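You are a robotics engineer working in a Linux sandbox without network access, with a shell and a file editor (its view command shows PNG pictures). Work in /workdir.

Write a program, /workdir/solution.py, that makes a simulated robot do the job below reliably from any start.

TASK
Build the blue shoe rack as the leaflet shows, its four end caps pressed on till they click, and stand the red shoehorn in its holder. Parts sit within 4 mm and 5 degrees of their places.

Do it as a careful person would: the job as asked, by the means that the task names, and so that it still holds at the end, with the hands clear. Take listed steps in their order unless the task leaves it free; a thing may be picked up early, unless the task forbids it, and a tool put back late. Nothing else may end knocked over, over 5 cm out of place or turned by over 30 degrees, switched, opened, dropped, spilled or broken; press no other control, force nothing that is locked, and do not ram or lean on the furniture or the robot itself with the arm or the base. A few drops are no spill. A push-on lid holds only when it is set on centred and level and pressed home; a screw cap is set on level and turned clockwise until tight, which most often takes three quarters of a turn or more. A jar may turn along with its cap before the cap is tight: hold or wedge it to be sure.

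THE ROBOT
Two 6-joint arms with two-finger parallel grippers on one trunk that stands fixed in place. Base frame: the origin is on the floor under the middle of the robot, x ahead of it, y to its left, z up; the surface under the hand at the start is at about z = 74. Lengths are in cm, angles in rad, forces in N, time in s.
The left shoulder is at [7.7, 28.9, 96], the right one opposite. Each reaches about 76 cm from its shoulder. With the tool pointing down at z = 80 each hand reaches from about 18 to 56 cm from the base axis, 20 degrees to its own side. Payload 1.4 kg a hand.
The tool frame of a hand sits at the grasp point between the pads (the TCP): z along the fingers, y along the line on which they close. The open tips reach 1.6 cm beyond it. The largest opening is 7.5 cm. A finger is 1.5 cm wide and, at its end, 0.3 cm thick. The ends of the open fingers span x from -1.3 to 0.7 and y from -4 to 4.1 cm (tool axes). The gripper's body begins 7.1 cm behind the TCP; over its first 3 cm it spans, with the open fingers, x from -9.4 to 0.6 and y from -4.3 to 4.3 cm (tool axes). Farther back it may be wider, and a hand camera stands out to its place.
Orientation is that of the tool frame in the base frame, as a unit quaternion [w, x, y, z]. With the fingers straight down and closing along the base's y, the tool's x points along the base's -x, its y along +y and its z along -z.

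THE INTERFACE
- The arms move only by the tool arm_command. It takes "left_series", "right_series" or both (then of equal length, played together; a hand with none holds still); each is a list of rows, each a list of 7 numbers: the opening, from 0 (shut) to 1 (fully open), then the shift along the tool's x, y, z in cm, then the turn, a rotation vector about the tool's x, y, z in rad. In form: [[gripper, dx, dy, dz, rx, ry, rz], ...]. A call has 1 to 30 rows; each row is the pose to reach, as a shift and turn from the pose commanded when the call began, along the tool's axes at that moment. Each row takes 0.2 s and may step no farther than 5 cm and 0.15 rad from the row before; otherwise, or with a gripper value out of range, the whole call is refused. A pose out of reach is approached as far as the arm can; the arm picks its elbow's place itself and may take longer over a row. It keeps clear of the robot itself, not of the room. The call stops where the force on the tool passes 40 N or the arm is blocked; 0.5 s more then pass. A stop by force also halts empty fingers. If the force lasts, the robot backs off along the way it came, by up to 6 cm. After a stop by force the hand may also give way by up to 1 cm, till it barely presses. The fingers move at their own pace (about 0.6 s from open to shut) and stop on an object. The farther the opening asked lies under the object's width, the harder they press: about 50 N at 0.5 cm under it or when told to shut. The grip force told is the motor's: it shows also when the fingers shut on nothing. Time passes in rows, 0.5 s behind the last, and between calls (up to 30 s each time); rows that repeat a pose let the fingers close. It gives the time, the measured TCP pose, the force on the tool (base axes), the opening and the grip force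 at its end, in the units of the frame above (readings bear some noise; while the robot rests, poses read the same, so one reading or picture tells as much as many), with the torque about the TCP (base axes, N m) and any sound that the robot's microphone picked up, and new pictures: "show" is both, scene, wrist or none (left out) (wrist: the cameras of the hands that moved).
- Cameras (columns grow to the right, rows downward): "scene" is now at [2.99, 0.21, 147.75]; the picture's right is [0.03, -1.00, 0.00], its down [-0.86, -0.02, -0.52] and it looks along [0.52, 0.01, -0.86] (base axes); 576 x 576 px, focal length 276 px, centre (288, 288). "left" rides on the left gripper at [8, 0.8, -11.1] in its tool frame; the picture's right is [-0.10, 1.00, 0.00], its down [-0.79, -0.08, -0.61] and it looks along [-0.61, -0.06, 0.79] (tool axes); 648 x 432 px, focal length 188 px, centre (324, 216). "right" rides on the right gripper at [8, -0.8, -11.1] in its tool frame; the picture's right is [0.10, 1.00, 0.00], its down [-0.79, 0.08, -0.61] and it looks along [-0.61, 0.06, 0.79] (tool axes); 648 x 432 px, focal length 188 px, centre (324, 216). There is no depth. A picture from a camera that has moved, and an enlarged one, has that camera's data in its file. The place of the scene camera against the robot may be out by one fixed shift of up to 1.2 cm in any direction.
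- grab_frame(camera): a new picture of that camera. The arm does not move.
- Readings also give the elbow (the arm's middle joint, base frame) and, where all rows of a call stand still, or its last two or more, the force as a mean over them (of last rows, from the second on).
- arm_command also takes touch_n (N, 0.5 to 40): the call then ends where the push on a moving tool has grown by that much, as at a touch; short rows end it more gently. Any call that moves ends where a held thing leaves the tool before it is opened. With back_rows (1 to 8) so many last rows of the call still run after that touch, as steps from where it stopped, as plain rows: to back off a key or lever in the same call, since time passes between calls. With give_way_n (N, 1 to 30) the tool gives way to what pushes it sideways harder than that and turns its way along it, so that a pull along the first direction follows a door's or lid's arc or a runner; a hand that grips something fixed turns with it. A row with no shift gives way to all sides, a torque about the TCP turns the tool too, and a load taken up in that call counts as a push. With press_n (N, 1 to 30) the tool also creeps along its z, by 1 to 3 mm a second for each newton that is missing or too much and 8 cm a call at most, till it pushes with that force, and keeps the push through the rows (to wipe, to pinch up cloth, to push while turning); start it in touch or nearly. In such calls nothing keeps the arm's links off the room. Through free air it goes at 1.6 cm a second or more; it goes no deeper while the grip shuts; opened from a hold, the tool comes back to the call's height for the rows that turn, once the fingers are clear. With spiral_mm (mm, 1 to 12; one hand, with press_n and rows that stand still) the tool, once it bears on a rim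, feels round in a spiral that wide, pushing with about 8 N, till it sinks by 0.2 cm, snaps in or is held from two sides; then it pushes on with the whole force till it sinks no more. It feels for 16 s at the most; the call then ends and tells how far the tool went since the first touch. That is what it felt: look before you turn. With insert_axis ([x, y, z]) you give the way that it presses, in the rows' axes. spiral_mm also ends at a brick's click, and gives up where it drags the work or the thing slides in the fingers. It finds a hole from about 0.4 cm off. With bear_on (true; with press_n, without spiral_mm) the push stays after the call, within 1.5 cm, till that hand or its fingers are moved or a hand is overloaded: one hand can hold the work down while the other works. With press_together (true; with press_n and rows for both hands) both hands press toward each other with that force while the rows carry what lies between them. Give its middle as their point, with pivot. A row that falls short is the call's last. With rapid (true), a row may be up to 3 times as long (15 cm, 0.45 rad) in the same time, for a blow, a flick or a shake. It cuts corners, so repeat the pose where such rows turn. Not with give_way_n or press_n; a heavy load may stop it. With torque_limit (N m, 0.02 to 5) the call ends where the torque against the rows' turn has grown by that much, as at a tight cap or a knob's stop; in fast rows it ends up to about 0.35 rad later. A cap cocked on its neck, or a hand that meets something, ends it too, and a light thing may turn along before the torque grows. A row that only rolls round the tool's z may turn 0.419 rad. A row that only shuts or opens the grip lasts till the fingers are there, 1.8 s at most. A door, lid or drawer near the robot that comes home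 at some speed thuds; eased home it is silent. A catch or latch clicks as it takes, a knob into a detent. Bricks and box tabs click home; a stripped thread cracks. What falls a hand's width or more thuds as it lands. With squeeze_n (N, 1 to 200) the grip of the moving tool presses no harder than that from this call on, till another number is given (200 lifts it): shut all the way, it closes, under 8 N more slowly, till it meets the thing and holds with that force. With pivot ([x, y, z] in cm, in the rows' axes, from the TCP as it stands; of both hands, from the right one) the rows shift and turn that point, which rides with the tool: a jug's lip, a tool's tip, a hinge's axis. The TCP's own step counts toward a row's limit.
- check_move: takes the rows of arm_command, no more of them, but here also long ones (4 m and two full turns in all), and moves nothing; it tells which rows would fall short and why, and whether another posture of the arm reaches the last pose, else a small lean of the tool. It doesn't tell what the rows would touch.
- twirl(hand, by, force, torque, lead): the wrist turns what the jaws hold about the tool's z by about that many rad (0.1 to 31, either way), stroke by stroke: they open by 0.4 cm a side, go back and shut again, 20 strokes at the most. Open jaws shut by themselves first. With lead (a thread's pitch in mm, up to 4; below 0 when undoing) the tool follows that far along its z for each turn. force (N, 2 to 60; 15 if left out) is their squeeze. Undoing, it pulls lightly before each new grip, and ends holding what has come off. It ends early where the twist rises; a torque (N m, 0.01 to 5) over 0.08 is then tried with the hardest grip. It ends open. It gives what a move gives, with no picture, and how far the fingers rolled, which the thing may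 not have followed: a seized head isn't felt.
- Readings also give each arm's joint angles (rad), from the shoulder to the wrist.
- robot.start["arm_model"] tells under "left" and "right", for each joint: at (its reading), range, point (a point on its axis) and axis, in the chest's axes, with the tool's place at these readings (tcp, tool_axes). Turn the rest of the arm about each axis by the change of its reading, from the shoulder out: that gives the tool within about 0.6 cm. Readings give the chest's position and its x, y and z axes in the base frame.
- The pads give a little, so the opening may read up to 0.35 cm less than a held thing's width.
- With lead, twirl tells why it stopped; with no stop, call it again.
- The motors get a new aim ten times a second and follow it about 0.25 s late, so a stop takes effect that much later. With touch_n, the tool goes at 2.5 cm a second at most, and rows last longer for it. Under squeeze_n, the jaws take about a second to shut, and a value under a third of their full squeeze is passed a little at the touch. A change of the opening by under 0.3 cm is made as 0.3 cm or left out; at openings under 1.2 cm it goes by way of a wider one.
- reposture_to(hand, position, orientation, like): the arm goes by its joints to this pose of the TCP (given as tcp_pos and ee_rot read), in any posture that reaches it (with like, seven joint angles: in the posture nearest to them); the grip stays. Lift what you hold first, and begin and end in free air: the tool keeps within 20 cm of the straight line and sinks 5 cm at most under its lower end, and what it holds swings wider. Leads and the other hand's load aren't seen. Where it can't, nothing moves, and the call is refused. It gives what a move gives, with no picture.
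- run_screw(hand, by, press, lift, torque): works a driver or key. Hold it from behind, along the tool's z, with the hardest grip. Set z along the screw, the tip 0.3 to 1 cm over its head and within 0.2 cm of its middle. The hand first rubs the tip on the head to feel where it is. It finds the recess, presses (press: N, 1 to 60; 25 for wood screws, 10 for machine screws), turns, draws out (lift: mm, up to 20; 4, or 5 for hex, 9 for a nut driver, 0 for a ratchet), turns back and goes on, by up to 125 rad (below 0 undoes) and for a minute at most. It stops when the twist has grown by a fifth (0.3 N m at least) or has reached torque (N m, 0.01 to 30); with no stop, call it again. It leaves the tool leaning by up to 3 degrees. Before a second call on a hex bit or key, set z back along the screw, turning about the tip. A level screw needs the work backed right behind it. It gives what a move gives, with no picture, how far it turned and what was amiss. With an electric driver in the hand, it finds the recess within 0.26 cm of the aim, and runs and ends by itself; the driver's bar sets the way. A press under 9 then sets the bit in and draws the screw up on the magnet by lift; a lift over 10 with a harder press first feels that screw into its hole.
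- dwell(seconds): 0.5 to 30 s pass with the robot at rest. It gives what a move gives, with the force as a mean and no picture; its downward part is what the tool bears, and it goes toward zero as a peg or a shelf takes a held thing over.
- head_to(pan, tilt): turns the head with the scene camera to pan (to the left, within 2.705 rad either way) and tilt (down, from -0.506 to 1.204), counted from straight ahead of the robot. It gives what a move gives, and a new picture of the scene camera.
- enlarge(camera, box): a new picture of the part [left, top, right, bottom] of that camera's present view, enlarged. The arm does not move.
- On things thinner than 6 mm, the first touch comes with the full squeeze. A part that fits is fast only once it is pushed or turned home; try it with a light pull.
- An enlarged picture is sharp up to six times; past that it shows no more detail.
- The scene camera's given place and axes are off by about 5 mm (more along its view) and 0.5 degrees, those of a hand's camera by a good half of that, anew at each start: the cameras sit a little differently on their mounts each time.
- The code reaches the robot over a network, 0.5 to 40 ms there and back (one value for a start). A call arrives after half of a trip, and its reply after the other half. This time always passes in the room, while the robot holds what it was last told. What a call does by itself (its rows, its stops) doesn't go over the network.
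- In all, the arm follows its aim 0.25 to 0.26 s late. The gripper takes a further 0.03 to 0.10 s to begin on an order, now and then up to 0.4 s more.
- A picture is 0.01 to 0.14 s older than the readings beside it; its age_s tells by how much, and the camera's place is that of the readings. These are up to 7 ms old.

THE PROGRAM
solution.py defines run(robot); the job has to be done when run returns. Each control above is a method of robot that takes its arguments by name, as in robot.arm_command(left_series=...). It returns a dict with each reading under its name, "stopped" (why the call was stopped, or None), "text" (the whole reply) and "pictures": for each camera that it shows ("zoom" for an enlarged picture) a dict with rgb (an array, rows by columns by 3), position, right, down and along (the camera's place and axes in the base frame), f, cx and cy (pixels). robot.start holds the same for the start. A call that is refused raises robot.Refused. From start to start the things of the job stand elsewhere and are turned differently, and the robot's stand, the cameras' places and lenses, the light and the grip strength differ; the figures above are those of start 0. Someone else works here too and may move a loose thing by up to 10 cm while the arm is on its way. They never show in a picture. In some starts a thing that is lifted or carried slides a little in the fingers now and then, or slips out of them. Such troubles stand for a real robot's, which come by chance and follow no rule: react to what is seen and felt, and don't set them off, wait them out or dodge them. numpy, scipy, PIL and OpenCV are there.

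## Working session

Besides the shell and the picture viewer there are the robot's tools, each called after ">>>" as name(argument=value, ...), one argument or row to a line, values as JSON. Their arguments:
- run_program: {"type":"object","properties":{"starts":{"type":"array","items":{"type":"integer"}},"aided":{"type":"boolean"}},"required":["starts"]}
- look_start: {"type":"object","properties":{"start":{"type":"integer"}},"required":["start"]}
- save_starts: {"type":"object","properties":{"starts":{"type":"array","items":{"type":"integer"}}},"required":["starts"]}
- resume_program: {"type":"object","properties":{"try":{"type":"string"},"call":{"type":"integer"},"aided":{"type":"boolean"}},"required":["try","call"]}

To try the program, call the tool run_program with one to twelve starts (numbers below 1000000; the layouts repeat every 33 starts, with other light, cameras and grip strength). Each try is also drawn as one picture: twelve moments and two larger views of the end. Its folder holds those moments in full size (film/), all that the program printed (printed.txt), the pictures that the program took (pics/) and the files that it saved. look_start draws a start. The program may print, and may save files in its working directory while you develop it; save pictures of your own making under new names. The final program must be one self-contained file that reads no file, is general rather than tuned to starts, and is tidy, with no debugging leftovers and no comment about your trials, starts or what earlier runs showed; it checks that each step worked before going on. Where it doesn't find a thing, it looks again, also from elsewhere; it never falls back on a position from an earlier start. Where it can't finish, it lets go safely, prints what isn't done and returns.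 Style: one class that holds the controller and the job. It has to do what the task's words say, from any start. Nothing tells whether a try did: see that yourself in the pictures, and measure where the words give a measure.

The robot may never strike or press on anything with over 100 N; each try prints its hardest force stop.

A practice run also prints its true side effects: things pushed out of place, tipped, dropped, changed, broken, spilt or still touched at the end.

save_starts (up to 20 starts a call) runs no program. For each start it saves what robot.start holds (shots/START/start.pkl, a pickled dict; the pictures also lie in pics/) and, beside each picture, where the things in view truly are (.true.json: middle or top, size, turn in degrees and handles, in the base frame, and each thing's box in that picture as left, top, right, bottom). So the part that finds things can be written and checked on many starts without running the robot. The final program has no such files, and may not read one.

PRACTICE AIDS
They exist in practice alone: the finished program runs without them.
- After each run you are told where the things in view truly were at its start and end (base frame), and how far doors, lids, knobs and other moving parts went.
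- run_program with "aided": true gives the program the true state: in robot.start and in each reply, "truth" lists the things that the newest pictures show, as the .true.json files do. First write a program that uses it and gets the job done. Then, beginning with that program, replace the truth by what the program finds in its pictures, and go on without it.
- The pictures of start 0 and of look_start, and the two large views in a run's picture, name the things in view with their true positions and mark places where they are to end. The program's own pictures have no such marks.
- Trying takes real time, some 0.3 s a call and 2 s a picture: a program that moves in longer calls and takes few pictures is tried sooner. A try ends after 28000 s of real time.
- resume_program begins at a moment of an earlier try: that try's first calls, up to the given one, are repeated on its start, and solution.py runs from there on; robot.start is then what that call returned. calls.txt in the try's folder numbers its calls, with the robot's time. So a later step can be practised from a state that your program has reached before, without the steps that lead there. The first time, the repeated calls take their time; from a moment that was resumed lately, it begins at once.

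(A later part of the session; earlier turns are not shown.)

```bash
cd /workdir && cat src/a_geom.py src/b_shapes.py src/d_kin.py
```

```text
"""Builds the blue shoe rack of the leaflet and stands the shoehorn in its holder.

Every part is found by fitting its outline to the camera pictures, and is steered to its seat by
what the cameras see. Lengths are in cm, angles in rad, poses are 4 x 4 matrices.
"""
import contextlib
import itertools
import re
from collections import namedtuple

import cv2
import numpy as np
from scipy import ndimage
from scipy.linalg import block_diag
from scipy.sparse import csgraph, csr_matrix
from scipy.spatial import ConvexHull
from scipy.spatial.transform import Rotation

TABLE = 74.0
QUARTER = np.pi / 2
UP = np.array([0.0, 0.0, 1.0])


# ---------------------------------------------------------------- poses

def turn(vector):
    return Rotation.from_rotvec(vector).as_matrix()


def spin(axis, angle):
    """Turns about a coordinate axis, for an array of angles."""
    angle = np.asarray(angle, float)
    R = np.zeros(angle.shape + (3, 3))
    i, j = (axis + 1) % 3, (axis + 2) % 3
    R[..., axis, axis] = 1
    R[..., i, i] = R[..., j, j] = np.cos(angle)
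    R[..., j, i], R[..., i, j] = np.sin(angle), -np.sin(angle)
    return R


def pose(place=(0, 0, 0), axes=np.eye(3)):
    place = np.asarray(place, float)
    T = np.zeros(np.broadcast_shapes(place.shape[:-1], axes.shape[:-2]) + (4, 4))
    T[..., :3, :3], T[..., :3, 3], T[..., 3, 3] = axes, place, 1
    return T


def turned(axis, angle):
    return pose(axes=spin(axis, angle))


def flat(x, y, z, yaw=0.0):
    return pose(np.stack(np.broadcast_arrays(x, y, z), -1), spin(2, yaw))


def inv(T):
    return np.linalg.inv(T)


def apply(T, points):
    """Points in the frame of pose T (or of each of many poses), taken to the frame that T is in."""
    points = np.asarray(points, float)
    return points @ np.swapaxes(T[..., :3, :3], -1, -2) + (T[:3, 3] if T.ndim == 2 else T[..., None, :3, 3])


def step(twist):
    return pose(twist[..., :3], turn(twist[..., 3:]))


def gap(A, B):
    """The shift and turn from pose A to pose B, in A's axes."""
    D = inv(A) @ B
    return np.concatenate([D[..., :3, 3], Rotation.from_matrix(D[..., :3, :3]).as_rotvec()], -1)


def between(A, B, shift, angle):
    """Poses that lead straight from A to B, B included, in steps of at most a shift and an angle."""
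    way = gap(A, B)
    count = int(max(size(way[:3]) / shift, size(way[3:]) / angle)) + 1
    return list(A @ step(np.outer(np.arange(1, count + 1) / count, way)))


def adjoint(T):
    """Takes small shifts and turns of the frame T to the frame that T is in."""
    R = T[:3, :3]
    return np.block([[R, np.cross(T[:3, 3], R.T).T], [np.zeros((3, 3)), R]])


def shifted(T, by):
    return pose(T[..., :3, 3] + by, T[..., :3, :3])


def raised(T, by):
    return shifted(T, np.multiply.outer(by, UP))


def yaw_of(T):
    return np.arctan2(T[..., 1, 0], T[..., 0, 0])


def wrap(angle):
    return (angle + np.pi) % (2 * np.pi) - np.pi


def size(v):
    return np.linalg.norm(v, axis=-1)


def unit(v):
    return np.asarray(v, float) / np.maximum(size(v), 1e-9)[..., None]


def tool(place, yaw=0.0, tilt=0.0):
    """A tool pose with the fingers down, leaning by tilt toward the heading yaw, closing across it."""
    return pose(place, spin(2, yaw) @ spin(1, -np.asarray(tilt)) @ np.diag([-1.0, 1.0, -1.0]))


def degrees(first, last, by):
    return np.radians(np.arange(first, last + by / 2, by))

# ---------------------------------------------------------------- shapes

def corners(low, high):
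    return np.array(list(itertools.product(*zip(low, high))), float)


def prism(z0, z1, radius, sides=12):
    a = np.arange(sides) * 2 * np.pi / sides
    return np.array([[radius * np.cos(t), radius * np.sin(t), z] for z in (z0, z1) for t in a])


def faces(points):
    """The planes that bound the convex hull of the points."""
    return np.unique(np.round(ConvexHull(points).equations, 5), axis=0)


class Shape:
    """A rigid thing: its colour, the edges that pictures show of it, and the blocks that it fills.

    boxes, rods (along z) and solids hide what is behind them; boxes, rods, rings and lines give edges.
    It counts as seen where the share match of its edges is found. It can lie tipped by each of rolls about its y.
    """

    def __init__(self, colour, blocks=(), boxes=(), rods=(), rings=(), lines=(), solids=(), spacing=0.3, match=0.58, rolls=(0,)):
        self.colour, self.spacing, self.match, self.rods, self.rolls = colour, spacing, match, list(rods), rolls
        self.blocks, self.boxes = (np.array(b, float).reshape(-1, 2, 3) for b in (blocks, boxes))
        self.solids = [corners(*box) for box in self.boxes] + [np.array(s, float) for s in solids]
        self.solids += [prism(z0, z1, 0.97 * radius) for z0, z1, radius in rods]
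        self.planes = [faces(solid) for solid in self.solids]
        self.hull = np.vstack(self.solids)
        self.middle = (self.hull.min(0) + self.hull.max(0)) / 2
        self.radius = size(self.hull - self.middle).max()
        found = [self.box_edges(box) for box in self.boxes]
        found += [self.line(*ends) for ends in lines] + [self.ring(*ring) for ring in rings]
        self.edges = np.vstack(found + [np.zeros((0, 6))])
        self.edges = self.edges[np.unique(np.round(self.edges[:, :3], 2), axis=0, return_index=True)[1]]
        self.balls = np.vstack([self.balls_in(*block) for block in self.blocks] + [np.zeros((0, 4))])

    @staticmethod
    def balls_in(low, high):
        """Balls (x, y, z, radius) that fill a block."""
        radius = (high - low).min() / 2
        rows = [np.linspace(a + radius, b - radius, int(np.ceil((b - a - 2 * radius) / max(radius, 1.2) - 1e-6)) + 1)
                for a, b in zip(low, high)]
        return np.array([(*centre, radius) for centre in itertools.product(*rows)])

    def resting(self, roll):
        """The pose in which the shape, tipped by roll, touches the level z = 0."""
        T = turned(1, roll) @ pose(-self.middle * UP)
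        return raised(T, -min(apply(T, corners(*block))[:, 2].min() for block in self.blocks))

    def roll_in(self, T):
        """That of the rolls which comes nearest to the pose T."""
        return min(self.rolls, key=lambda roll: size((spin(1, roll)[2] - T[2, :3]) * [0.1, 0, 1]))

    def weights(self, edges):
        """How much each edge point tells: the few crosswise ones of a slender thing fix where it ends."""
        extent = np.ptp(self.hull, axis=0)
        crosswise = np.abs(edges[:, 3 + extent.argmax()]) < 0.5
        return 1 + crosswise * (extent.max() / np.median(extent) // 6)

    def line(self, a, b):
        a, b = np.array(a, float), np.array(b, float)
        n = max(1, int(np.linalg.norm(b - a) / self.spacing))
        points = a + np.outer((np.arange(n) + 0.5) / n, b - a)
        return np.hstack([points, np.tile(unit(b - a), (n, 1))])

    def ring(self, x, y, z, radius):
        a = np.linspace(0, 2 * np.pi, max(12, int(10 * radius / self.spacing)), endpoint=False)
        return np.stack([x + radius * np.cos(a), y + radius * np.sin(a), z + 0 * a, -np.sin(a), np.cos(a), 0 * a], 1)

    def box_edges(self, box):
        """Those stretches of a box's edges that are edges of the whole shape."""
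        found = []
        for a, b in itertools.combinations(corners(*box), 2):
            if np.count_nonzero(a != b) == 1:
                edge, (u, v) = self.line(a, b), np.eye(3)[a == b] * 0.02
                probes = edge[:, None, None, :3] + np.array([u + v, u - v, v - u, -u - v])[:, None]
                inside = ((probes > self.boxes[:, 0]) & (probes < self.boxes[:, 1])).all(3).any(2)
                found.append(edge[inside.sum(1) % 2 == 1])
        return np.vstack(found)

    def outline(self, eye):
        """Points and directions of all edges, with the rods' flanks as seen from the eye."""
        found, reach, heading = [self.edges], np.hypot(*eye[:2]), np.arctan2(eye[1], eye[0])
        for z0, z1, radius in self.rods:
            for side in (-1, 1) if reach > 1.3 * radius else ():
                a = heading + side * np.arccos(radius / reach)
                x, y = radius * np.cos(a), radius * np.sin(a)
                found.append(self.line((x, y, z0), (x, y, z1)))
        return np.vstack(found)


def notched_bar(x, inward, low, high):
    """The boxes of a bar along y at x whose four notches open upward and toward inward."""
    back, front = sorted((x, x - 1.285 * inward)), sorted((x, x + 1.285 * inward))
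    ends = [-11.17] + [y + side * 0.72 for y in NOTCHES for side in (-1, 1)] + [11.17]
    floor = high - NOTCH_DEPTH
    boxes = [[(back[0], -11.17, low), (back[1], 11.17, high)], [(front[0], -11.17, low), (front[1], 11.17, floor)]]
    return boxes + [[(front[0], a, floor), (front[1], b, high)] for a, b in zip(ends[::2], ends[1::2])]


def rectangle(x0, x1, y0, y1, z):
    loop = [(x0, y0, z), (x1, y0, z), (x1, y1, z), (x0, y1, z)]
    return list(zip(loop, loop[1:] + loop[:1]))


def column(z0, z1, radius):
    return [(-radius, -radius, z0), (radius, radius, z1)]


def chain(points):
    return list(zip(points, points[1:]))


def comb(x):
    """The boxes of one of the two combs in which the rails come."""
    ends = [-12.56] + [y + side * 0.775 for y in TRAY_SLOTS for side in (-1, 1)] + [12.56]
    teeth = [[(x - 0.775, a, 1.35), (x + 0.775, b, 2.08)] for a, b in zip(ends[::2], ends[1::2])]
    return teeth + [[(x - 0.775, -12.56, 0), (x + 0.775, 12.56, 1.35)]]


def horn_shape():
    """A square stem that flares into a thin blade, hollow toward +x. Each slice gives its height, rim and back."""
    slices = [(0, 0.4, 0.89, -0.4, 0.89), (4.93, 0.4, 0.89, -0.4, 0.89), (8.0, 0.43, 1.4, -0.32, 0),
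              (11.08, 0.58, 1.82, -0.17, 0), (12.5, 0.64, 1.95, -0.13, 0), (13.66, 0.62, 1.83, -0.1, 0),
              (14.6, 0.42, 1.43, -0.1, 0), (15.05, 0.14, 0.68, -0.1, 0)]
    rims, backs = ([[(row[k], side * row[k + 1], row[0]) for row in slices] for side in (-1, 1)] for k in (1, 3))
    lines = chain(rims[0] + rims[1][::-1]) + [back[:2] for back in backs] + chain(backs[0][2:])
    solids = [[rail[k] for rail in rims + backs for k in (n, n + 1)] for n in range(len(slices) - 1)]
    return Shape("red", [[(-0.4, -0.89, 0), (0.4, 0.89, 7)], [(-0.3, -1.9, 7), (0.6, 1.9, 15)]],
                 lines=lines + rectangle(-0.4, 0.4, -0.89, 0.89, 0), solids=solids, match=0.45, rolls=(QUARTER, -QUARTER))


def finger_shape(side):
    slices = [(1.65, -0.6, 0.28), (0.3, -1.8, 0.45), (-0.9, -3.0, 0.85), (-5, -9.3, 2.9), (-6.3, -9.3, 2.9)]
    solids = [[(x, side * y, z) for z, back, thick in part for x in (0.7, back) for y in (0, thick)]
              for part in (slices[:3], slices[2:])]
    outline = [(0.99, 1.29, -3.3), (0.61, 0.745, -0.9), (0.78, 0.4, 0.3), (0.65, 0.277, 1.6), (0.65, 0, 1.6),
               (-0.43, 0, 1.6), (-1.62, 0, 0.3), (-2.39, 0, -0.9), (-3.6, 0, -2.8)]
    return Shape("grey", solids=solids, lines=chain([(x, side * y, z) for x, y, z in outline]), spacing=0.12)


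NOTCHES = (-6.0, -2.0, 2.0, 6.0)
SPAN, PITCH, SLOT = 13.5, 9.8, (15.8, -4.0)
FOOT_TOP, FRAME_TOP, NOTCH_DEPTH, FLOOR, STAND_FLOOR = 3.6, 2.6, 1.3, 0.8, 0.6
POST_LENGTH, SHOULDER, RAIL_HALF, RAIL_RADIUS, CAP_HEIGHT = 19.1, 15.0, 13.35, 0.65, 2.08
TRAY_SLOTS = (np.arange(8) - 3.5) * 3.1
STAND_SLOTS = (np.arange(5) - 2) * 4.7
HOLES = [(x, y) for x in (-SPAN, SPAN) for y in (-PITCH, PITCH)]

CROSSBARS = [[(1.285 - SPAN, y - 1.045, 0.09), (SPAN - 1.285, y + 1.045, 1.17)] for y in (-PITCH, PITCH)]
HOLDER = [(SPAN + 1.285, -5.56, 0.09), (16.71, -2.44, 3.52)]
FOOT = Shape("blue", [[(x - 1.3, -11.2, 0), (x + 1.3, 11.2, FOOT_TOP)] for x in (-SPAN, SPAN)] + CROSSBARS + [HOLDER],
             boxes=notched_bar(SPAN, -1, 0.09, 3.57) + notched_bar(-SPAN, 1, 0.09, 3.57) + CROSSBARS + [HOLDER],
             rings=[(x, y, FOOT_TOP, 0.85) for x, y in HOLES],
             lines=rectangle(SLOT[0] - 0.485, SLOT[0] + 0.485, SLOT[1] - 0.985, SLOT[1] + 0.985, 3.54))
FRAME = Shape("blue", [(-1.3, -11.2, 0), (1.3, 11.2, FRAME_TOP)], boxes=notched_bar(0, -1, 0.02, 2.58),
              rings=[(0, y, z, 0.65) for y in (-PITCH, PITCH) for z in (0, FRAME_TOP)], rolls=(0, QUARTER, -QUARTER, np.pi))
RAIL = Shape("grey", column(-RAIL_HALF, RAIL_HALF, RAIL_RADIUS), rods=[(-RAIL_HALF, RAIL_HALF, RAIL_RADIUS)],
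             rings=[(0, 0, z, RAIL_RADIUS) for z in (-RAIL_HALF, RAIL_HALF)], rolls=(QUARTER,))
POST = Shape("grey", [column(0, SHOULDER, 0.78), column(SHOULDER, POST_LENGTH, 0.61)],
             rods=[(0, SHOULDER, 0.78), (SHOULDER, POST_LENGTH - 0.25, 0.61)],
             rings=[(0, 0, 0, 0.78), (0, 0, SHOULDER, 0.78), (0, 0, POST_LENGTH, 0.38)], rolls=(QUARTER,))
CAP = Shape("blue", column(0, CAP_HEIGHT, 1.0), rods=[(0, 1.76, 1.0)], spacing=0.15, rolls=(0, QUARTER, np.pi),
            rings=[(0, 0, 0, 0.66), (0, 0, 0, 1.0), (0, 0, 1.76, 1.0), (0, 0, CAP_HEIGHT, 0.695)],
            solids=[np.vstack([prism(0, 1.76, 0.97), prism(0, CAP_HEIGHT, 0.67)])])
HORN = horn_shape()
TRAY_BARS = [[(-8.725, a, 0), (8.725, b, 0.85)] for a, b in ((-12.56, -11.18), (11.18, 12.56))]
TRAY = Shape("wood", [[(x - 0.775, -12.56, 0), (x + 0.775, 12.56, 2.08)] for x in (-9.5, 9.5)] + TRAY_BARS,
             boxes=comb(-9.5) + comb(9.5) + TRAY_BARS)
STAND_BOX = [(-11.4, -2.4, 0), (11.4, 2.4, 2.97)]
STAND = Shape("wood", STAND_BOX, boxes=STAND_BOX)
LEAFLET = Shape("grey", [(-0.3, -21.5, 0), (15, 21.5, 31)], solids=[corners((0.1, -21.3, 0), (0.4, 21.3, 30.5))],
                lines=chain([(0, -21.3, 0), (0, 21.3, 0), (0, 21.3, 30.5), (0, -21.3, 30.5), (0, -21.3, 0)]))
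HAND = Shape("grey", solids=[corners((-9.4, -4.4, -8.4), (0.8, 4.4, -6.0)), prism(-18, -8, 3.0) - [4.4, 0, 0]])
FINGERS = [finger_shape(side) for side in (-1, 1)]


# ---------------------------------------------------------------- the arms

class Arm(Body):
    """One arm: its kinematics, the errors of its readings as learnt so far, and the true pose T of its tool.

    The joints are base turn, shoulder, elbow, wrist pitch, wrist swing and roll. The errors are a shift and turn
    of the base, joint offsets, the joints' sag under weight, a shift and turn of the tool, and a passing rest.
    """
    UPPER, FORE, WRIST, TIP = 26.4, np.array([-6.0, 0, 24.5]), 7.2, np.array([4.4, 0, 16.8])
    BASE, JOINTS, SAG, TOOL, REST = (slice(k, k + 6) for k in range(0, 30, 6))
    SPREAD = np.array([[0.3, 0.3, 0.3, 0.008, 0.008, 0.008], [0.035] * 6, [0, 0.003, 0.003, 0.008, 0.008, 0.004],
                       [0.25, 0.25, 0.25, 0.015, 0.015, 0.015], [0.1, 0.1, 0.1, 0.003, 0.003, 0.003]]).ravel()
    PLAY = np.array([0.008, 0.012, 0.016, 0.028, 0.025, 0.025])
    PARK = np.array([0.0, -0.6, 1.8, 1.2, 1.45, -0.5])
    STRIDE, WIDEST = np.array([45.0, 45, 40, 26, 22, 12]), 7.5

    def __init__(self, side, model):
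        super().__init__(np.eye(4), HAND)
        self.side, self.sign = side, 1 if side == "right" else -1
        self.base = np.array([6.0, -30.0 * self.sign, 96.0])
        self.low, self.high = np.delete(np.array(model["range"]), 2, 0).T
        self.errors = np.zeros(30)
        self.errors[self.SAG] = 0, 0, 0, 0.014, 0.014, 0
        self.fingers = [Body(np.eye(4), shape, self) for shape in FINGERS]
        self.camera = Body(np.eye(4), parent=self)
        self.read, self.width, self.opening, self.force, self.held = np.eye(4), 0.0, self.WIDEST, np.zeros(3), None
        self.aim = np.eye(4)

    def links(self, q):
        """Tool poses, and the points and axes of the joints, for joint angles of shape (..., 6)."""
        q, s = np.asarray(q, float), self.sign
        A = spin(2, s * q[..., 0])
        shoulder = self.base + 2 * A[..., 0]
        elbow = shoulder + self.UPPER * (A @ spin(1, q[..., 1]))[..., 2]
        wrist = elbow + A @ spin(1, q[..., 1] + q[..., 2]) @ self.FORE
        W = A @ spin(1, q[..., 1:4].sum(-1))
        swing = wrist + self.WRIST * W[..., 2]
        R = W @ spin(0, s * (q[..., 4] - np.pi / 2)) @ spin(2, s * q[..., 5])
        points = np.stack([self.base + 0 * shoulder, shoulder, elbow, wrist, swing, swing], -2)
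        axes = np.stack([s * A[..., 2], A[..., 1], A[..., 1], A[..., 1], s * W[..., 0], s * R[..., 2]], -2)
        return pose(swing + R @ self.TIP, R), points, axes

    def forward(self, q):
        return self.links(q)[0]

    def inverse(self, T):
        """Joint angles for tool poses of shape (..., 4, 4), and how far they keep from their limits."""
        R, s = T[..., :3, :3], self.sign
        swing = T[..., :3, 3] - R @ self.TIP - self.base
        heading = np.arctan2(swing[..., 1], swing[..., 0])
        local = spin(2, -heading) @ R
        lean = -np.arcsin(np.clip(local[..., 1, 2], -1, 1))
        pitch = np.arctan2(local[..., 0, 2], local[..., 2, 2]) % (2 * np.pi)
        rest = spin(0, -lean) @ spin(1, -pitch) @ local
        out = np.hypot(swing[..., 0], swing[..., 1]) - 2 - self.WRIST * np.sin(pitch)
        up = swing[..., 2] - self.WRIST * np.cos(pitch)
        fore = np.linalg.norm(self.FORE)
        cosine = (out ** 2 + up ** 2 - self.UPPER ** 2 - fore ** 2) / (2 * self.UPPER * fore)
        bend = np.arccos(np.clip(cosine, -1, 1))
        shoulder = np.arctan2(out, up) - np.arctan2(fore * np.sin(bend), self.UPPER + fore * np.cos(bend))
        elbow = bend - np.arctan2(self.FORE[0], self.FORE[2])
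        q = np.stack([s * heading, shoulder, elbow, pitch - shoulder - elbow, np.pi / 2 + s * lean,
                      s * np.arctan2(rest[..., 1, 0], rest[..., 0, 0])], -1)
        room = np.minimum(q - self.low, self.high - q).min(-1)
        return q, np.minimum(room, np.where(cosine < 1, bend - 0.25, 0.75 - cosine))

    def weight_torques(self, q):
        T, points, axes = self.links(q)
        hand = T[..., :3, 3] + T[..., :3, :3] @ [-4.4, 0, -10]
        shoulder, elbow, wrist, swing = np.moveaxis(points[..., 1:5, :], -2, 0)
        masses = [(1.5, (shoulder + elbow) / 2, 2), (1.0, (elbow + wrist) / 2, 3), (0.45, wrist, 4), (0.4, swing, 5),
                  (0.7, hand, 6)]
        return sum((axes * np.cross(place[..., None, :] - points, -0.098 * mass * UP)).sum(-1) * (np.arange(6) < joints)
                   for mass, place, joints in masses)

    def joint_errors(self, q):
        return self.errors[self.JOINTS] + self.errors[self.SAG] * self.weight_torques(q)

    def end_errors(self):
        return (pose(self.base) @ step(self.errors[self.BASE]) @ pose(-self.base),
                step(self.errors[self.TOOL]) @ step(self.errors[self.REST]))

    def true_pose(self, read):
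        q, (before, after) = self.inverse(read)[0], self.end_errors()
        return before @ self.forward(q + self.joint_errors(q)) @ inv(self.forward(q)) @ read @ after

    def read_pose(self, T):
        """What the readings show when the tool truly is at the poses T."""
        before, after = self.end_errors()
        q = self.inverse(inv(before) @ T @ inv(after))[0]
        return self.forward(q - self.joint_errors(q - self.joint_errors(q)))

    def basis(self):
        q = self.inverse(self.read)[0]
        T, points, axes = self.links(q)
        joints = np.hstack([np.cross(axes, T[:3, 3] - points) @ T[:3, :3], axes @ T[:3, :3]]).T
        return np.hstack([adjoint(inv(T) @ pose(self.base)), joints, joints * self.weight_torques(q), np.eye(6), np.eye(6)])

    def nudge(self, by):
        wanted = self.T @ step(self.basis() @ by)
        self.errors += by
        self.errors[self.REST] += gap(self.true_pose(self.read), wanted)
        self.T = self.true_pose(self.read)

    def take_readings(self, reply, belief):
        w, *xyz = reply[self.side + "_ee_rot"]
        read = pose(reply[self.side + "_tcp_pos"], Rotation.from_quat([*xyz, w]).as_matrix())
        moved = gap(self.read, read)
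        way = size(moved[:3]) / 40 + size(moved[3:]) / 1.5
        if way > 0.002:
            kept, slots = np.exp(-way), self.slots[self.REST]
            self.errors[self.REST] *= kept
            belief.fade(slots, kept)
            belief.P[slots, slots] += (1 - kept ** 2) * self.SPREAD[self.REST] ** 2 + (0.15 * self.SPREAD[self.REST]) ** 2
        self.read, self.T = read, self.true_pose(read)
        self.width, self.force = reply[self.side + "_gripper_width"], np.array(reply[self.side + "_contact_force"])
        for side, finger in zip((-1, 1), self.fingers):
            finger.T = pose((0, side * self.width / 2, 0))

    def allow_for_trailing(self, share):
        """Moves aim, the readings that the present command is expected to give, toward the actual readings."""
        self.aim = self.aim @ step(share * gap(self.aim, self.read))

    def joints(self):
        return self.inverse(self.T)[0]

    @staticmethod
    def finger_balls(opening):
        """Balls (x, y, z, radius) in the tool's frame that fill the fingers."""
        slices = [(1.5, -0.6, 0.3), (0.9, -1.2, 0.38), (0.3, -1.8, 0.48), (-0.5, -2.7, 0.72), (-1.5, -3.9, 1.1),
                  (-2.7, -5.7, 1.7), (-4.0, -7.7, 2.3), (-5.3, -9.3, 2.9)]
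        return np.array([(x, side * (opening + thick) / 2, z, thick / 2) for z, back, thick in slices for side in (-1, 1)
                         for x in np.linspace(0.7 - thick / 2, back + thick / 2, 3 if z > 0.5 else 5)])

    def body_balls(self, q):
        """The centres, for joint angles of shape (n, 6), and the radii of balls that fill the hand and the arm."""
        T, points, axes = self.links(q)
        hand = np.array([(x, y, -7.3, 1.9) for x in (-0.7, -4.3, -7.9) for y in (-3, 0, 3)]
                        + [(-4.4, 0, -11, 3.1), (-4.4, 0, -14.5, 3.1), (8.3, -0.8 * self.sign, -11.4, 1.5)]
                        + [(x, 0, -11.6, 1.1) for x in (0, 2, 4, 6)])
        shoulder, elbow, wrist, swing = np.moveaxis(points[:, 1:5], 1, 0)
        links = [swing, swing - 4.2 * self.sign * axes[:, 4], wrist] + [wrist + k / 5 * (elbow - wrist) for k in range(1, 6)]
        links += [elbow + k / 4 * (shoulder - elbow) for k in (1, 2)]
        return np.concatenate([apply(T, hand[:, :3]), np.stack(links, 1)], 1), np.r_[hand[:, 3], 4.2, 3.8, [5.0] * 8]

    def balls(self, q):
        """Balls (x, y, z, radius) in the room that fill the arm at the joint angles q."""
        (centres, radii), fingers = self.body_balls(q[None]), self.finger_balls(self.width)
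        return np.vstack([np.c_[centres[0], radii], np.c_[apply(self.forward(q), fingers[:, :3]), fingers[:, 3]]])

    def hand_balls(self):
        """Balls in the tool's frame that fill the fingers and what they hold."""
        if not self.held:
            return np.vstack([self.finger_balls(self.width), self.finger_balls(self.opening)])
        load = self.held.shape.balls
        return np.vstack([self.finger_balls(self.width), np.c_[apply(self.held.T, load[:, :3]), load[:, 3]]])
```

```bash
cd /workdir && cat dev/debug.py dev/load.py dev/ed.py dev/s.sh dev/resume.sh dev/build.sh dev/r1.py dev/g4.py; nproc
```

```text
# ================================================================ development only
import pickle, sys, time, types, os, traceback, functools
np.set_printoptions(precision=2, suppress=True, linewidth=200)
_log = open("log.txt", "w", buffering=1)
_state = dict(n=0, truth=[], calls=0, depth=0)
_NAMES = {id(v): k for k, v in list(globals().items()) if isinstance(v, Shape)}
def _name(b): return _NAMES.get(id(b.shape), "fing" if b.shape else "cam")
def L(*a): print("%4.0f" % _state.get("t", 0), " " * _state["depth"] + " ".join(map(str, a)), file=_log)
def _pose(T): return "(%.1f %.1f %.1f|%.0f)" % (*T[:3, 3], np.degrees(yaw_of(T)))
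def _tool(T): return "(%.1f %.1f %.1f|h%.0f t%.0f l%.0f)" % (*T[:3, 3], np.degrees(np.arctan2(-T[0, 1], T[1, 1])), np.degrees(np.arccos(-T[2, 2].clip(-1, 1))), np.degrees(np.arcsin(T[2, 1])))
def _fmt(a):
    if isinstance(a, Plan): return "Plan(%.1f %s %s@%s ->%s)" % (a.cost, a.arm and a.arm.side, _name(a.part), a.arm and _tool(a.part.world() @ a.grip), a.arm and _pose(a.goal))
    if isinstance(a, Arm): return a.side
    if isinstance(a, Kind): return a.name
    if isinstance(a, Seat): return a.kind.name + _pose(a.T)
    if isinstance(a, Body): return _name(a) + _pose(a.world())
    if isinstance(a, np.ndarray) and a.shape == (4, 4): return _pose(a)
    if isinstance(a, tuple): return " ".join(map(_fmt, a))
    if isinstance(a, (bool, np.bool_, str, type(None))): return str(a)
    if isinstance(a, float): return "%.2f" % a
    return ""
def _trace(name, result=False):
    f = getattr(ShoeRack, name, None)
    if f is None: return
    def g(self, *a, **k):
        if not result: L(name, _fmt(a), "c%d" % _state["calls"])
        _state["depth"] += 1
        try: r = f(self, *a, **k)
        except Setback as e: L("!! Setback", e); raise
        finally: _state["depth"] -= 1
        if result: L(name, _fmt(a), "=>", _fmt(r))
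        return r
    setattr(ShoeRack, name, g)
for _n in "survey review place_foot fit_part pick shift set_down put_away insert let_go overlook make_way give_up press_from_above lose scan inspect".split(): _trace(_n)
for _n in "find stopover press handiness next_move".split(): _trace(_n, True)
def _wrap(cls, name):
    def deco(g):
        f = getattr(cls, name); setattr(cls, name, lambda self, *a, **k: g(f, self, *a, **k))
    return deco
@_wrap(ShoeRack, "command")
def _(f, self, arm, reads, **o):
    r = False
    try: r = f(self, arm, reads, **o)
    finally:
      if not r or o or _state.get("verbose") or "heard" in self.reply["text"] or "out of reach" in self.reply["text"] or "leant" in self.reply["text"]:
        L("cmd", len(reads), o, "at", arm.read[:3, 3], "lag", reads[-1][:3, 3] - arm.read[:3, 3], "F", arm.force, "w", arm.width, self.reply["stopped"], "|", " / ".join(l for l in self.reply["text"].split("\n") if not l.startswith(("left_", "right_", "t:", "chest", "head", "right joints", "left joints")))[:300])
    return r
DROPS = {}
@_wrap(ShoeRack, "pick")
def _(f, self, plan):
    k = plan.part.kind.name; n = _state[k] = _state.get(k, 0) + 1; d = DROPS.get((k, n))
    _state["drop"] = d and [np.random.default_rng(int(abs(self.tray.T[0, 3]) * 1000) + n).uniform(*d), None]
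    return f(self, plan)
@_wrap(ShoeRack, "command")
def _(f, self, arm, reads):
    d = _state.get("drop")
    if d and arm.held and arm.opening == 0:
        if d[1] is None: d[1] = arm.aim[:3, 3].copy()
        far = [k for k, r in enumerate(reads) if size(r[:3, 3] - d[1]) > d[0]]
        if far:
            _state["drop"] = None; f(self, arm, reads[:far[0] + 1]); L("FORCED DROP %.1f" % d[0], _fmt(arm.held))
            arm.opening = arm.width + 1.5; f(self, arm, [arm.aim] * 4); arm.opening = 0; f(self, arm, [arm.aim] * 6)
    return f(self, arm, reads)
@_wrap(ShoeRack, "lower")
def _(f, self, arm, over, *a):
    F = arm.force; p = arm.held; e = (apply(p.world(), p.kind.joints) - apply(over(p.kind.depth), p.kind.joints)).ravel(); r = f(self, arm, over, *a)
    L("LOWER", p.kind.name, "from", e, "got %.2f of %.1f" % (r, p.kind.depth), "trail", arm.read[:3, 3] - arm.aim[:3, 3], "F", F, "->", arm.force); return r
@_wrap(ShoeRack, "press")
def _(f, self, *a):
    _state["verbose"] = True; r = f(self, *a); _state["verbose"] = False; return r
_miss = ShoeRack.miss
def _logged_miss(part, T, *a):
    r = _miss(part, T, *a)
    if r < 5: L("miss %.2f" % r, (apply(part.world(), part.kind.joints) - apply(T, part.kind.joints)).ravel())
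    return r
ShoeRack.miss = staticmethod(_logged_miss)
@_wrap(ShoeRack, "settle")
def _(f, self, arm, T, within, points=((0, 0, 0),)):
    c = _state["calls"]; r = f(self, arm, T, within, points); L("settle x%d" % (_state["calls"] - c), (apply(arm.T, points) - apply(T, points)).ravel()); return r
@_wrap(ShoeRack, "set_fingers")
def _(f, self, arm, o):
    r = f(self, arm, o); L("fingers", o, "->", arm.width, "F", arm.force); return r
@_wrap(Room, "path")
def _(f, self, arm, a, b, hand, berth):
    r = f(self, arm, a, b, hand, berth); L("path", arm.side, berth, None if r is None else len(r), "to", _tool(arm.forward(b)), "gaps", self.clearance(arm, np.array([a, b]), hand)); return r
_KEY = dict(FOOT="foot", FRAME="frame", RAIL="rail", POST="post", CAP="cap", HORN="horn")
def _truth(b):
    c = [np.array(t["centre"]) for t in _state["truth"] if _KEY.get(_name(b), "?") in t["name"]]
    return min(c, key=lambda c: size(c - b.middle())) if c else None
@_wrap(ShoeRack, "observe")
def _(f, self, views, targets, landmarks=()):
    _state["n"] += 1; n = _state["n"]
    bodies = list(dict.fromkeys([*targets, *landmarks]))
    if not views: L("obs none", _fmt(targets[0])); return f(self, views, targets, landmarks)
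    def rel(): return [inv(views[0].camera.world()) @ b.world() for b in targets]
    before, fits = rel(), []
    blob = pickle.dumps(dict(belief=self.belief, targets=targets, landmarks=landmarks, things=self.things, arms=self.arms, truth=_state["truth"], views=[(v.raw, v.camera, v.solids, v.balls) for v in views])) if KEEP_FITS else None
    r = f(self, views, targets, landmarks)
    fit = _state["fit"]
    moves = ["%.2f" % size(apply(A, b.shape.middle) - apply(B, b.shape.middle)) for A, B, b in zip(before, rel(), targets)]
    shares = " ".join("%s %.2f/%d" % (_name(b), fit.share(b), sum(len(g) for o, _, g in fit.matches if o is b)) for b in bodies[:3])
    extra = ""
    for b in bodies[:2]:
        t, t0 = _truth(b), self.foot and _truth(self.foot)
        if t is not None and b is not self.foot: extra += " | %s err %s" % (_name(b), b.middle() - t - (0 if t0 is None else (self.foot.middle() - t0) * [1, 1, 0]))
    L("obs#%d" % n, "OK" if r else "FAIL", shares, "moved", *moves, extra)
    ims = []
    for v in views:
        im = np.clip(v.rgb * 1.3, 0, 255).astype(np.uint8); F = Fit.__new__(Fit); F.views, F.targets = [v], bodies
        for _, b, e in F.visible_edges():
            for u in v.project(apply(b.world(), e[:, :3]))[0]: cv2.circle(im, (int(u[0] * 16), int(u[1] * 16)), 9, (255, 255, 0), -1, cv2.LINE_AA, 4)
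        ims.append(cv2.resize(im, None, fx=432 / im.shape[0], fy=432 / im.shape[0], interpolation=cv2.INTER_AREA))
    cv2.imwrite("o%03d.jpg" % n, np.hstack(ims)[..., ::-1], [cv2.IMWRITE_JPEG_QUALITY, 85])
    if blob and (KEEP_FITS == "all" or not r): open("o%03d.pkl" % n, "wb").write(blob)
    return r
@_wrap(ShoeRack, "inspect")
def _(f, self):
    r = f(self); fit = _state["fit"]; L("INSPECT", len(fit.views), " ".join("%s %.2f" % (_name(b)[:2], fit.share(b)) for b in fit.targets)); return r
@_wrap(ShoeRack, "weigh")
def _(f, self, body, guess):
    r = f(self, body, guess); _state.setdefault("w", []).append("%.0f/%.0f" % (100 * r.share, r.evidence)); return r
@_wrap(ShoeRack, "guesses")
def _(f, self, body, view, eyes):
    _state["g"] = _state.get("g", 0) + 1; n = _state["g"]; seen = [view]
    try:
        for gs in f(self, body, view, eyes):
            seen += [v for v in gs[0].views if v not in seen]
            try: yield gs
            finally: L("guesses", _name(body), _pose(gs[0].T), len(gs[0].views), *_state.pop("w", []))
    finally:
        L("search g%03d" % n); open("g%03d.pkl" % n, "wb").write(pickle.dumps(dict(job=_plain(self), body=body, truth=_state["truth"], views=[(v.raw, v.camera, v.solids, v.balls) for v in seen])))
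@_wrap(Fit, "solve")
def _(f, self, *a): _state["fit"] = self; return f(self, *a)
@_wrap(View, "__init__")
def _(f, self, picture, *a):
    f(self, picture, *a); self.raw = dict(picture, rgb=cv2.imencode(".jpg", np.asarray(picture["rgb"]), [cv2.IMWRITE_JPEG_QUALITY, 96, cv2.IMWRITE_JPEG_SAMPLING_FACTOR, cv2.IMWRITE_JPEG_SAMPLING_FACTOR_444])[1])
class _Robot:
    def __init__(s, robot): s._r, s.start, s.Refused = robot, robot.start, robot.Refused
    def __getattr__(s, name):
        def call(**k):
            _state["calls"] += 1
            r = getattr(s._r, name)(**k); _state["t"] = r.get("t", _state.get("t", 0))
            if name != "arm_command" and "heard" in r["text"]: L("HEARD in", name, r["text"][-200:])
            if r.get("truth"):
                _state["truth"] = r["truth"] + (_state["truth"] if _state.get("still") else []); _state["still"] = True
            if name == "arm_command": _state["still"] = False
            return r
        return call
def _shared(name): return globals()[name]
for _k, _v in list(globals().items()):
    if isinstance(_v, (Shape, Kind)): _v._global = _k
def _reduce(self, protocol): return (_shared, (self._global,)) if hasattr(self, "_global") else object.__reduce_ex__(self, protocol)
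Shape.__reduce_ex__ = Kind.__reduce_ex__ = _reduce
import copy, zlib, base64
def _plain(job):
    d = {k: v for k, v in job.__dict__.items() if k not in ("robot", "reply")}
    d["lenses"] = {k: copy.copy(v) for k, v in job.lenses.items()}
    for v in d["lenses"].values(): v.rgb = v.balanced = v.raw = None; v.maps = {}
    return d
def _checkpoint(job, tag):
    open("ck%04d.pkl" % _state["calls"], "wb").write(zlib.compress(pickle.dumps(_plain(job)))); L("checkpoint", _state["calls"], tag)
for _n in ("advance", "insert", "place_foot", "review", "let_go"):
    _wrap(ShoeRack, _n)(lambda f, self, *a, _n=_n, **k: (_checkpoint(self, _n), f(self, *a, **k))[1])
def _go_on(job):
    try: job.assemble()
    except Setback as e: job.give_up(e)
RESUME, BODY = None, None
def _resumed(robot):
    job = ShoeRack.__new__(ShoeRack); job.__dict__.update(pickle.loads(zlib.decompress(base64.b64decode(RESUME[1]))))
    job.robot, job.reply, _state["calls"] = robot, robot.start, RESUME[0]
    (BODY or _go_on)(job)
_run = run
def run(robot):
    sys.modules[__name__] = types.ModuleType(__name__); sys.modules[__name__].__dict__.update(globals())
    try: (_resumed if RESUME else (lambda r: BODY(ShoeRack(r))) if BODY else _run)(_Robot(robot))
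    except Exception: L(traceback.format_exc()); print(traceback.format_exc()[-600:])
    L("end calls", _state["calls"])
KEEP_FITS = "fail"

from vis import *
import types
_m=types.ModuleType('<run_path>'); _m.__dict__.update(globals()); _m._shared=lambda n: globals()[n]; sys.modules['<run_path>']=_m
def load(run,n):
    d=pickle.load(open('%s/o%03d.pkl'%(sorted(glob.glob('/workdir/runs/%s*'%run))[0],n),'rb'))
    d['views']=[View(dict(p,rgb=cv2.imdecode(p['rgb'],1)),c,s,b) for p,c,s,b in d['views']]
    return d
import zlib
def ck(run,n):
    job=ShoeRack.__new__(ShoeRack); job.failures=0; job.__dict__.update(pickle.loads(zlib.decompress(open('%s/ck%04d.pkl'%(sorted(glob.glob('/workdir/runs/%s*'%run))[0],n),'rb').read()))); return job
def old(run,n):
    job=ck(run,n)
    if not hasattr(job,'lost'):
        job.lost,job.trail,job.holders,job.eyes={},[],(job.foot,job.tray,job.stand),[None,*job.arms]
        job.lenses={None:job.lenses['scene'],job.left:job.lenses['left'],job.right:job.lenses['right']}
    return job
def tl(T): return "(%.1f %.1f %.1f|h%.0f t%.0f l%.0f)" % (*T[:3, 3], np.degrees(np.arctan2(-T[0, 1], T[1, 1])), np.degrees(np.arccos(-T[2, 2].clip(-1, 1))), np.degrees(np.arcsin(T[2, 1])))
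def ps(T): return "(%.1f %.1f %.1f|%.0f up%.2f)" % (*T[:3, 3], np.degrees(yaw_of(T)),T[2,2])
def pl(a): return "none" if not a.arm else "%.1f %s %s -> %s"%(a.cost,a.arm.side,tl(a.part.world()@a.grip),ps(a.goal))
def gload(f):
    d=pickle.load(open(f,'rb')); job=ShoeRack.__new__(ShoeRack); job.failures=0; job.__dict__.update(d['job']); d['job']=job
    d['views']=[View(dict(p,rgb=cv2.imdecode(p['rgb'],1)),c,s,b) for p,c,s,b in d['views']]
    return d
def searches(run,name):
    for d in sorted(glob.glob('/workdir/runs/%s'%run)):
        last=None
        for l in open(d+'/log.txt'):
            if 'search g' in l: last=l.split()[-1]
            elif ' find '+name in l: yield '%s/%s.pkl'%(d,last)
def sub(f,a,b,n=1):
    f={'A':'a_geom','B':'b_shapes','C':'c_fit','D':'d_kin','F':'e_find','P':'e_plan','J':'f_job'}.get(f,f)
    f='/workdir/src/%s.py'%f if '/' not in f else f
    s=open(f).read(); assert a in s,(f,a); assert n!=1 or s.count(a)==1,('ambiguous',a); open(f,'w').write(s.replace(a,b))
def between(f,a,b,new):
    f='/workdir/src/%s.py'%{'A':'a_geom','B':'b_shapes','C':'c_fit','D':'d_kin','F':'e_find','P':'e_plan','J':'f_job'}[f]
    s=open(f).read(); i=s.index(a); j=s.index(b,i); open(f,'w').write(s[:i]+new+s[j:])
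#!/bin/bash
# s.sh RUN_startS PATTERN BEFORE AFTER [max matches]
grep -v -E "checkpoint|^ *[0-9]+ +miss " /workdir/runs/$1/log.txt | grep -m ${5:-1} -E -B $3 -A $4 "$2" | sed -E 's/ +/ /g' | cut -c1-175
#!/bin/bash
# dev/resume.sh RUN CALL [extra file]   -> solution.py that resumes from checkpoint
cd /workdir; dev/build.sh dev >/dev/null
python3 - "$@" <<'P'
import sys,glob,base64
f=sorted(glob.glob('/workdir/runs/%s*/ck%04d.pkl'%(sys.argv[1],int(sys.argv[2]))))[0]
with open('/workdir/solution.py','a') as o:
    o.write('RESUME = (%d, %r)\n'%(int(sys.argv[2]),base64.b64encode(open(f,'rb').read()).decode()))
    for x in sys.argv[3:]: o.write(open(x).read())
print('try',f.split('/')[-2],'call',int(sys.argv[2]))
P
python3 -m py_compile solution.py
#!/bin/bash
cd /workdir; cat src/[a-f]_*.py > solution.py
if [ "$1" = dev ]; then cat dev/debug.py >> solution.py; shift; for l in "$@"; do echo "$l" >> solution.py; done; fi
python3 -m py_compile solution.py && wc -l solution.py && python3 dev/lint.py
from load import *
ims=[]
for f in ('025_start52/g014','025_start67/g018'):
    d=gload('/workdir/runs/%s.pkl'%f); job,b=d['job'],d['body']; v=d['views'][0]; views=d['views'][1:4]
    ch=Chart(v,job.things+job.scenery); place=next(ch.places(RAIL,4,Room(job.scenery)))
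    ray=v.camera.world()[:3,3]-place[:3,3]
    g=job.weigh(b,Guess(shifted(place,1.5*ray/ray[2])@RAIL.resting(QUARTER),job.TOSSED,views,1)); b.put(g.T); print(ps(g.T),g.share)
    print([(np.round(t['centre'],1)) for t in d['truth'] if 'rail' in t['name'] and t['centre'][1]>15], [ps(r.world()) for r in job.loose(RAILS)])
    ims+=[cv2.resize(draw(w,[b],1,1.3),(520,int(520*w.size[1]/w.size[0]))) for w in views]
mont(ims,3)
from load import *
# replay searches offline, using the saved views as close-ups
import collections
for name in sys.argv[2:]:
  for f in searches(sys.argv[1],name):
    d=gload(f); job=d['job']; vs=d['views']; body=d['body']
    if len(vs)<2: continue
    def closeups(b,border,eyes):
        best={}
        for v in vs[1:]:
            px,dep=v.project(b.hull()); s=(v.shows(px)&(dep>2)).mean()-size(px.mean(0)-v.size/2)/1e4
            if s>0.5 and s>best.get(v.camera,(0,))[0]: best[v.camera]=(s,v)
        return [v for _,v in best.values()]
    job.closeups=closeups; costs=[]
    w=ShoeRack.weigh
    def weigh(b,g):
        r=w(job,b,g); costs.append("%.0f/%.0f"%(100*r.share,r.evidence)); return r
    job.weigh=weigh
    t=time.time(); r=job.find(body,vs[0],[None]); print(f[14:],name,r,ps(body.world()),len(costs),*costs[:12],'%.0fs'%(time.time()-t))
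2
```

```bash
cd /workdir && ls runs | tail -14; for s in 44 39 37; do echo "=== $s"; grep -v "cmd " runs/025_start$s/log.txt | grep -i -E "setback|drop|lose|stop" | cut -c1-170 | head -30; done
```

```text
024_start7
024_start79
025_start35
025_start37
025_start38
025_start39
025_start41
025_start42
025_start44
025_start45
025_start52
025_start67
025_start73
025_start79
=== 44
   0 lose FOOT(0.0 0.0 0.0|0) c0
   0 lose TRAY(0.0 0.0 0.0|0) c0
   0 lose STAND(0.0 0.0 0.0|0) c0
   0 lose FRAME(0.0 0.0 0.0|0) c0
   0 lose FRAME(0.0 0.0 0.0|0) c0
   0 lose CAP(0.0 0.0 0.0|0) c0
   0 lose CAP(0.0 0.0 0.0|0) c0
   0 lose CAP(0.0 0.0 0.0|0) c0
   0 lose CAP(0.0 0.0 0.0|0) c0
 269   FORCED DROP 4.7 RAIL(41.8 30.2 81.2|-80)
 273   lose RAIL(41.7 30.3 81.2|-91)  c134
 275   !! Setback the rail slipped out of the fingers
 275  !! Setback the rail slipped out of the fingers
 282   stopover RAIL(44.1 -1.0 74.6|-54)  => Plan(inf None RAIL@None ->None)
 353   stopover RAIL(44.1 -1.0 74.6|-54)  => Plan(inf None RAIL@None ->None)
 405   stopover RAIL(44.2 -1.0 74.6|-54)  => Plan(inf None RAIL@None ->None)
 423   lose RAIL(41.4 28.7 76.0|-9)  c257
 423   !! Setback the left hand met something
 423  !! Setback the left hand met something
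 430   stopover RAIL(44.2 -1.0 74.6|-54)  => Plan(inf None RAIL@None ->None)
 452   lose RAIL(41.6 28.6 75.7|-10)  c283
 452   !! Setback the hand was stopped at the rail
 452  !! Setback the hand was stopped at the rail
 459   stopover RAIL(44.2 -1.0 74.6|-54)  => Plan(inf None RAIL@None ->None)
 484   lose RAIL(41.7 28.7 75.6|168)  c310
 484   !! Setback the hand was stopped at the rail
 484  !! Setback the hand was stopped at the rail
 491   stopover RAIL(44.2 -1.0 74.6|-54)  => Plan(inf None RAIL@None ->None)
 515   lose RAIL(41.7 28.7 75.6|168)  c337
 515   !! Setback the hand was stopped at the rail
=== 39
   0 lose FOOT(0.0 0.0 0.0|0) c0
   0 lose TRAY(0.0 0.0 0.0|0) c0
   0 lose STAND(0.0 0.0 0.0|0) c0
   0 lose FRAME(0.0 0.0 0.0|0) c0
   0 lose FRAME(0.0 0.0 0.0|0) c0
   0 lose CAP(0.0 0.0 0.0|0) c0
   0 lose CAP(0.0 0.0 0.0|0) c0
   0 lose CAP(0.0 0.0 0.0|0) c0
   0 lose CAP(0.0 0.0 0.0|0) c0
  79  stopover FRAME(33.8 -6.3 74.0|0)   => Plan(1.2 right FRAME@(33.8 -6.3 76.2|h90 t0 l0) ->(25.0 -28.0 74.0|0))
 113    FORCED DROP 6.1 FRAME(32.1 -5.2 80.3|-1)
 117    lose FRAME(32.1 -5.2 80.3|-1)  c64
 119    !! Setback the side frame slipped out of the fingers
 119   !! Setback the side frame slipped out of the fingers
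 119  !! Setback the side frame slipped out of the fingers
 128  stopover FRAME(32.5 -0.1 74.0|0)   => Plan(1.2 left FRAME@(32.5 -0.1 76.2|h-90 t0 l-0) ->(25.0 22.0 74.0|0))
 312   FORCED DROP 8.8 RAIL(47.6 37.4 84.0|147)
 315   lose RAIL(47.6 37.5 84.1|144)  c176
 317   !! Setback the rail slipped out of the fingers
 317  !! Setback the rail slipped out of the fingers
 372   lose RAIL(43.5 -2.3 78.3|130)  c226
 372   !! Setback the fingers missed the rail
 372  !! Setback the fingers missed the rail
 387   stopover RAIL(46.0 36.6 74.6|176)  => Plan(inf None RAIL@None ->None)
 441   stopover RAIL(46.0 36.6 74.6|176)  => Plan(inf None RAIL@None ->None)
 487   stopover RAIL(46.1 36.6 74.6|176)  => Plan(inf None RAIL@None ->None)
1007   lose CAP(50.5 -39.2 74.0|-180)  c685
1007   !! Setback the end cap is not where it was
1007  !! Setback the end cap is not where it was
1349   stopover RAIL(46.3 35.9 74.6|172)  => Plan(inf None RAIL@None ->None)
=== 37
   0 lose FOOT(0.0 0.0 0.0|0) c0
   0 lose TRAY(0.0 0.0 0.0|0) c0
   0 lose STAND(0.0 0.0 0.0|0) c0
   0 lose FRAME(0.0 0.0 0.0|0) c0
   0 lose FRAME(0.0 0.0 0.0|0) c0
   0 lose CAP(0.0 0.0 0.0|0) c0
   0 lose CAP(0.0 0.0 0.0|0) c0
   0 lose CAP(0.0 0.0 0.0|0) c0
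   0 lose CAP(0.0 0.0 0.0|0) c0
 188   FORCED DROP 7.1 RAIL(45.8 29.1 82.9|134)
 191   lose RAIL(45.6 29.2 83.0|131)  c102
 193   !! Setback the rail slipped out of the fingers
 193  !! Setback the rail slipped out of the fingers
 697   FORCED DROP 8.8 FRAME(63.1 -38.4 83.6|103)
 700   lose FRAME(63.4 -38.5 84.0|103)  c458
 702   !! Setback the side frame slipped out of the fingers
 702  !! Setback the side frame slipped out of the fingers
 714   stopover FRAME(56.3 -16.7 74.0|-85)  => Plan(3.3 right FRAME@(52.2 -17.0 76.2|h5 t10 l0) ->(25.0 -32.0 74.0|180))
 714   stopover FRAME(62.4 -35.0 76.6|-43)  => Plan(45.0 right FRAME@(67.0 -30.1 76.4|h47 t45 l-0) ->(54.8 16.9 76.9|-100))
 835   lose FRAME(24.8 -32.0 74.0|-180)  c559
 835   !! Setback the fingers missed the side frame
 835  !! Setback the fingers missed the side frame
 926   stopover FRAME(62.5 -35.0 76.6|-43)  => Plan(40.7 right FRAME@(67.0 -30.1 76.4|h47 t45 l-0) ->(54.8 16.9 76.9|-100))
 955    lose FRAME(62.6 -35.0 76.6|-43)  c636
 955    !! Setback the side frame is not where it was
 955   !! Setback the side frame is not where it was
 955  !! Setback the side frame is not where it was
 968   stopover FRAME(62.5 -35.0 76.6|-43)  => Plan(40.6 right FRAME@(67.1 -30.1 76.4|h47 t45 l-0) ->(54.8 16.9 76.9|-100))
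 999    lose FRAME(62.6 -35.1 76.6|-43)  c664
 999    !! Setback the side frame is not where it was
```

```bash
cd /workdir && for r in 021 023 024; do for d in runs/${r}_start*; do n=$(grep -E "^ *[0-9]+  !! Setback" $d/log.txt | sed -E 's/^ *([0-9]+)  !! Setback the/\1/' | tr '\n' ';' | cut -c1-200); echo "$(basename $d): $n"; done; done
```

```text
021_start0: 
021_start1: 
021_start11:  857  !! Setback no side frame can be brought to its seat; 874  !! Setback no side frame can be brought to its seat; 874  !! Setback no side frame can be brought to its seat; 874  !! Setback no side f
021_start13: 335 end cap is not where it was;1006 fingers missed the end cap;
021_start14:  813  !! Setback no free way for the right arm;844 side frame needs a new grip;
021_start15: 
021_start16: 1011 end cap is not where it was;
021_start17: 
021_start18: 
021_start3: 590 side frame is not where it was;631 side frame slipped out of the fingers; 717  !! Setback no free way for the right arm; 757  !! Setback no free way for the right arm; 757  !! Setback no free way 
021_start5: 
021_start7: 777 side frame is not where it was;
023_start10: 100 side frame is not where it was;1076 side frame would not go into its seat;1386 side frame would not go into its seat;1674 side frame would not go into its seat;1957 side frame would not go into it
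023_start11: 
023_start12: 
023_start19: 753 side frame slipped out of the fingers;1270 rail slipped out of the fingers;
023_start2: 
023_start3: 971 side frame would not go into its seat;1271 side frame would not go into its seat;1592 side frame would not go into its seat;1885 side frame would not go into its seat;2186 side frame would not go 
023_start34: 1052 fingers missed the end cap;
023_start4: 
023_start46: 437 end cap is not where it was;
023_start6: 
023_start8: 
023_start9: 
024_start10: 174 foot slipped out of the fingers;252 foot slipped out of the fingers;
024_start15: 851 side frame is not where it was;
024_start3: 
024_start33: 369 rail slipped out of the fingers;1425 rail slipped out of the fingers;
024_start38: 1094re is no free way for the right arm;1133re is no free way for the right arm;1133re is no free way for the right arm;1133re is no free way for the right arm;1133re is no free way for the right arm;
024_start46: 167 foot is not where it was;
024_start47: 
024_start49: 
024_start50: 
024_start51: 
024_start7: 
024_start79: 444re is no free way for the right arm;465 right arm was stopped on its way;1193  !! Setback no end cap is within reach;1208  !! Setback no end cap is within reach;1208  !! Setback no end cap is withi
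```

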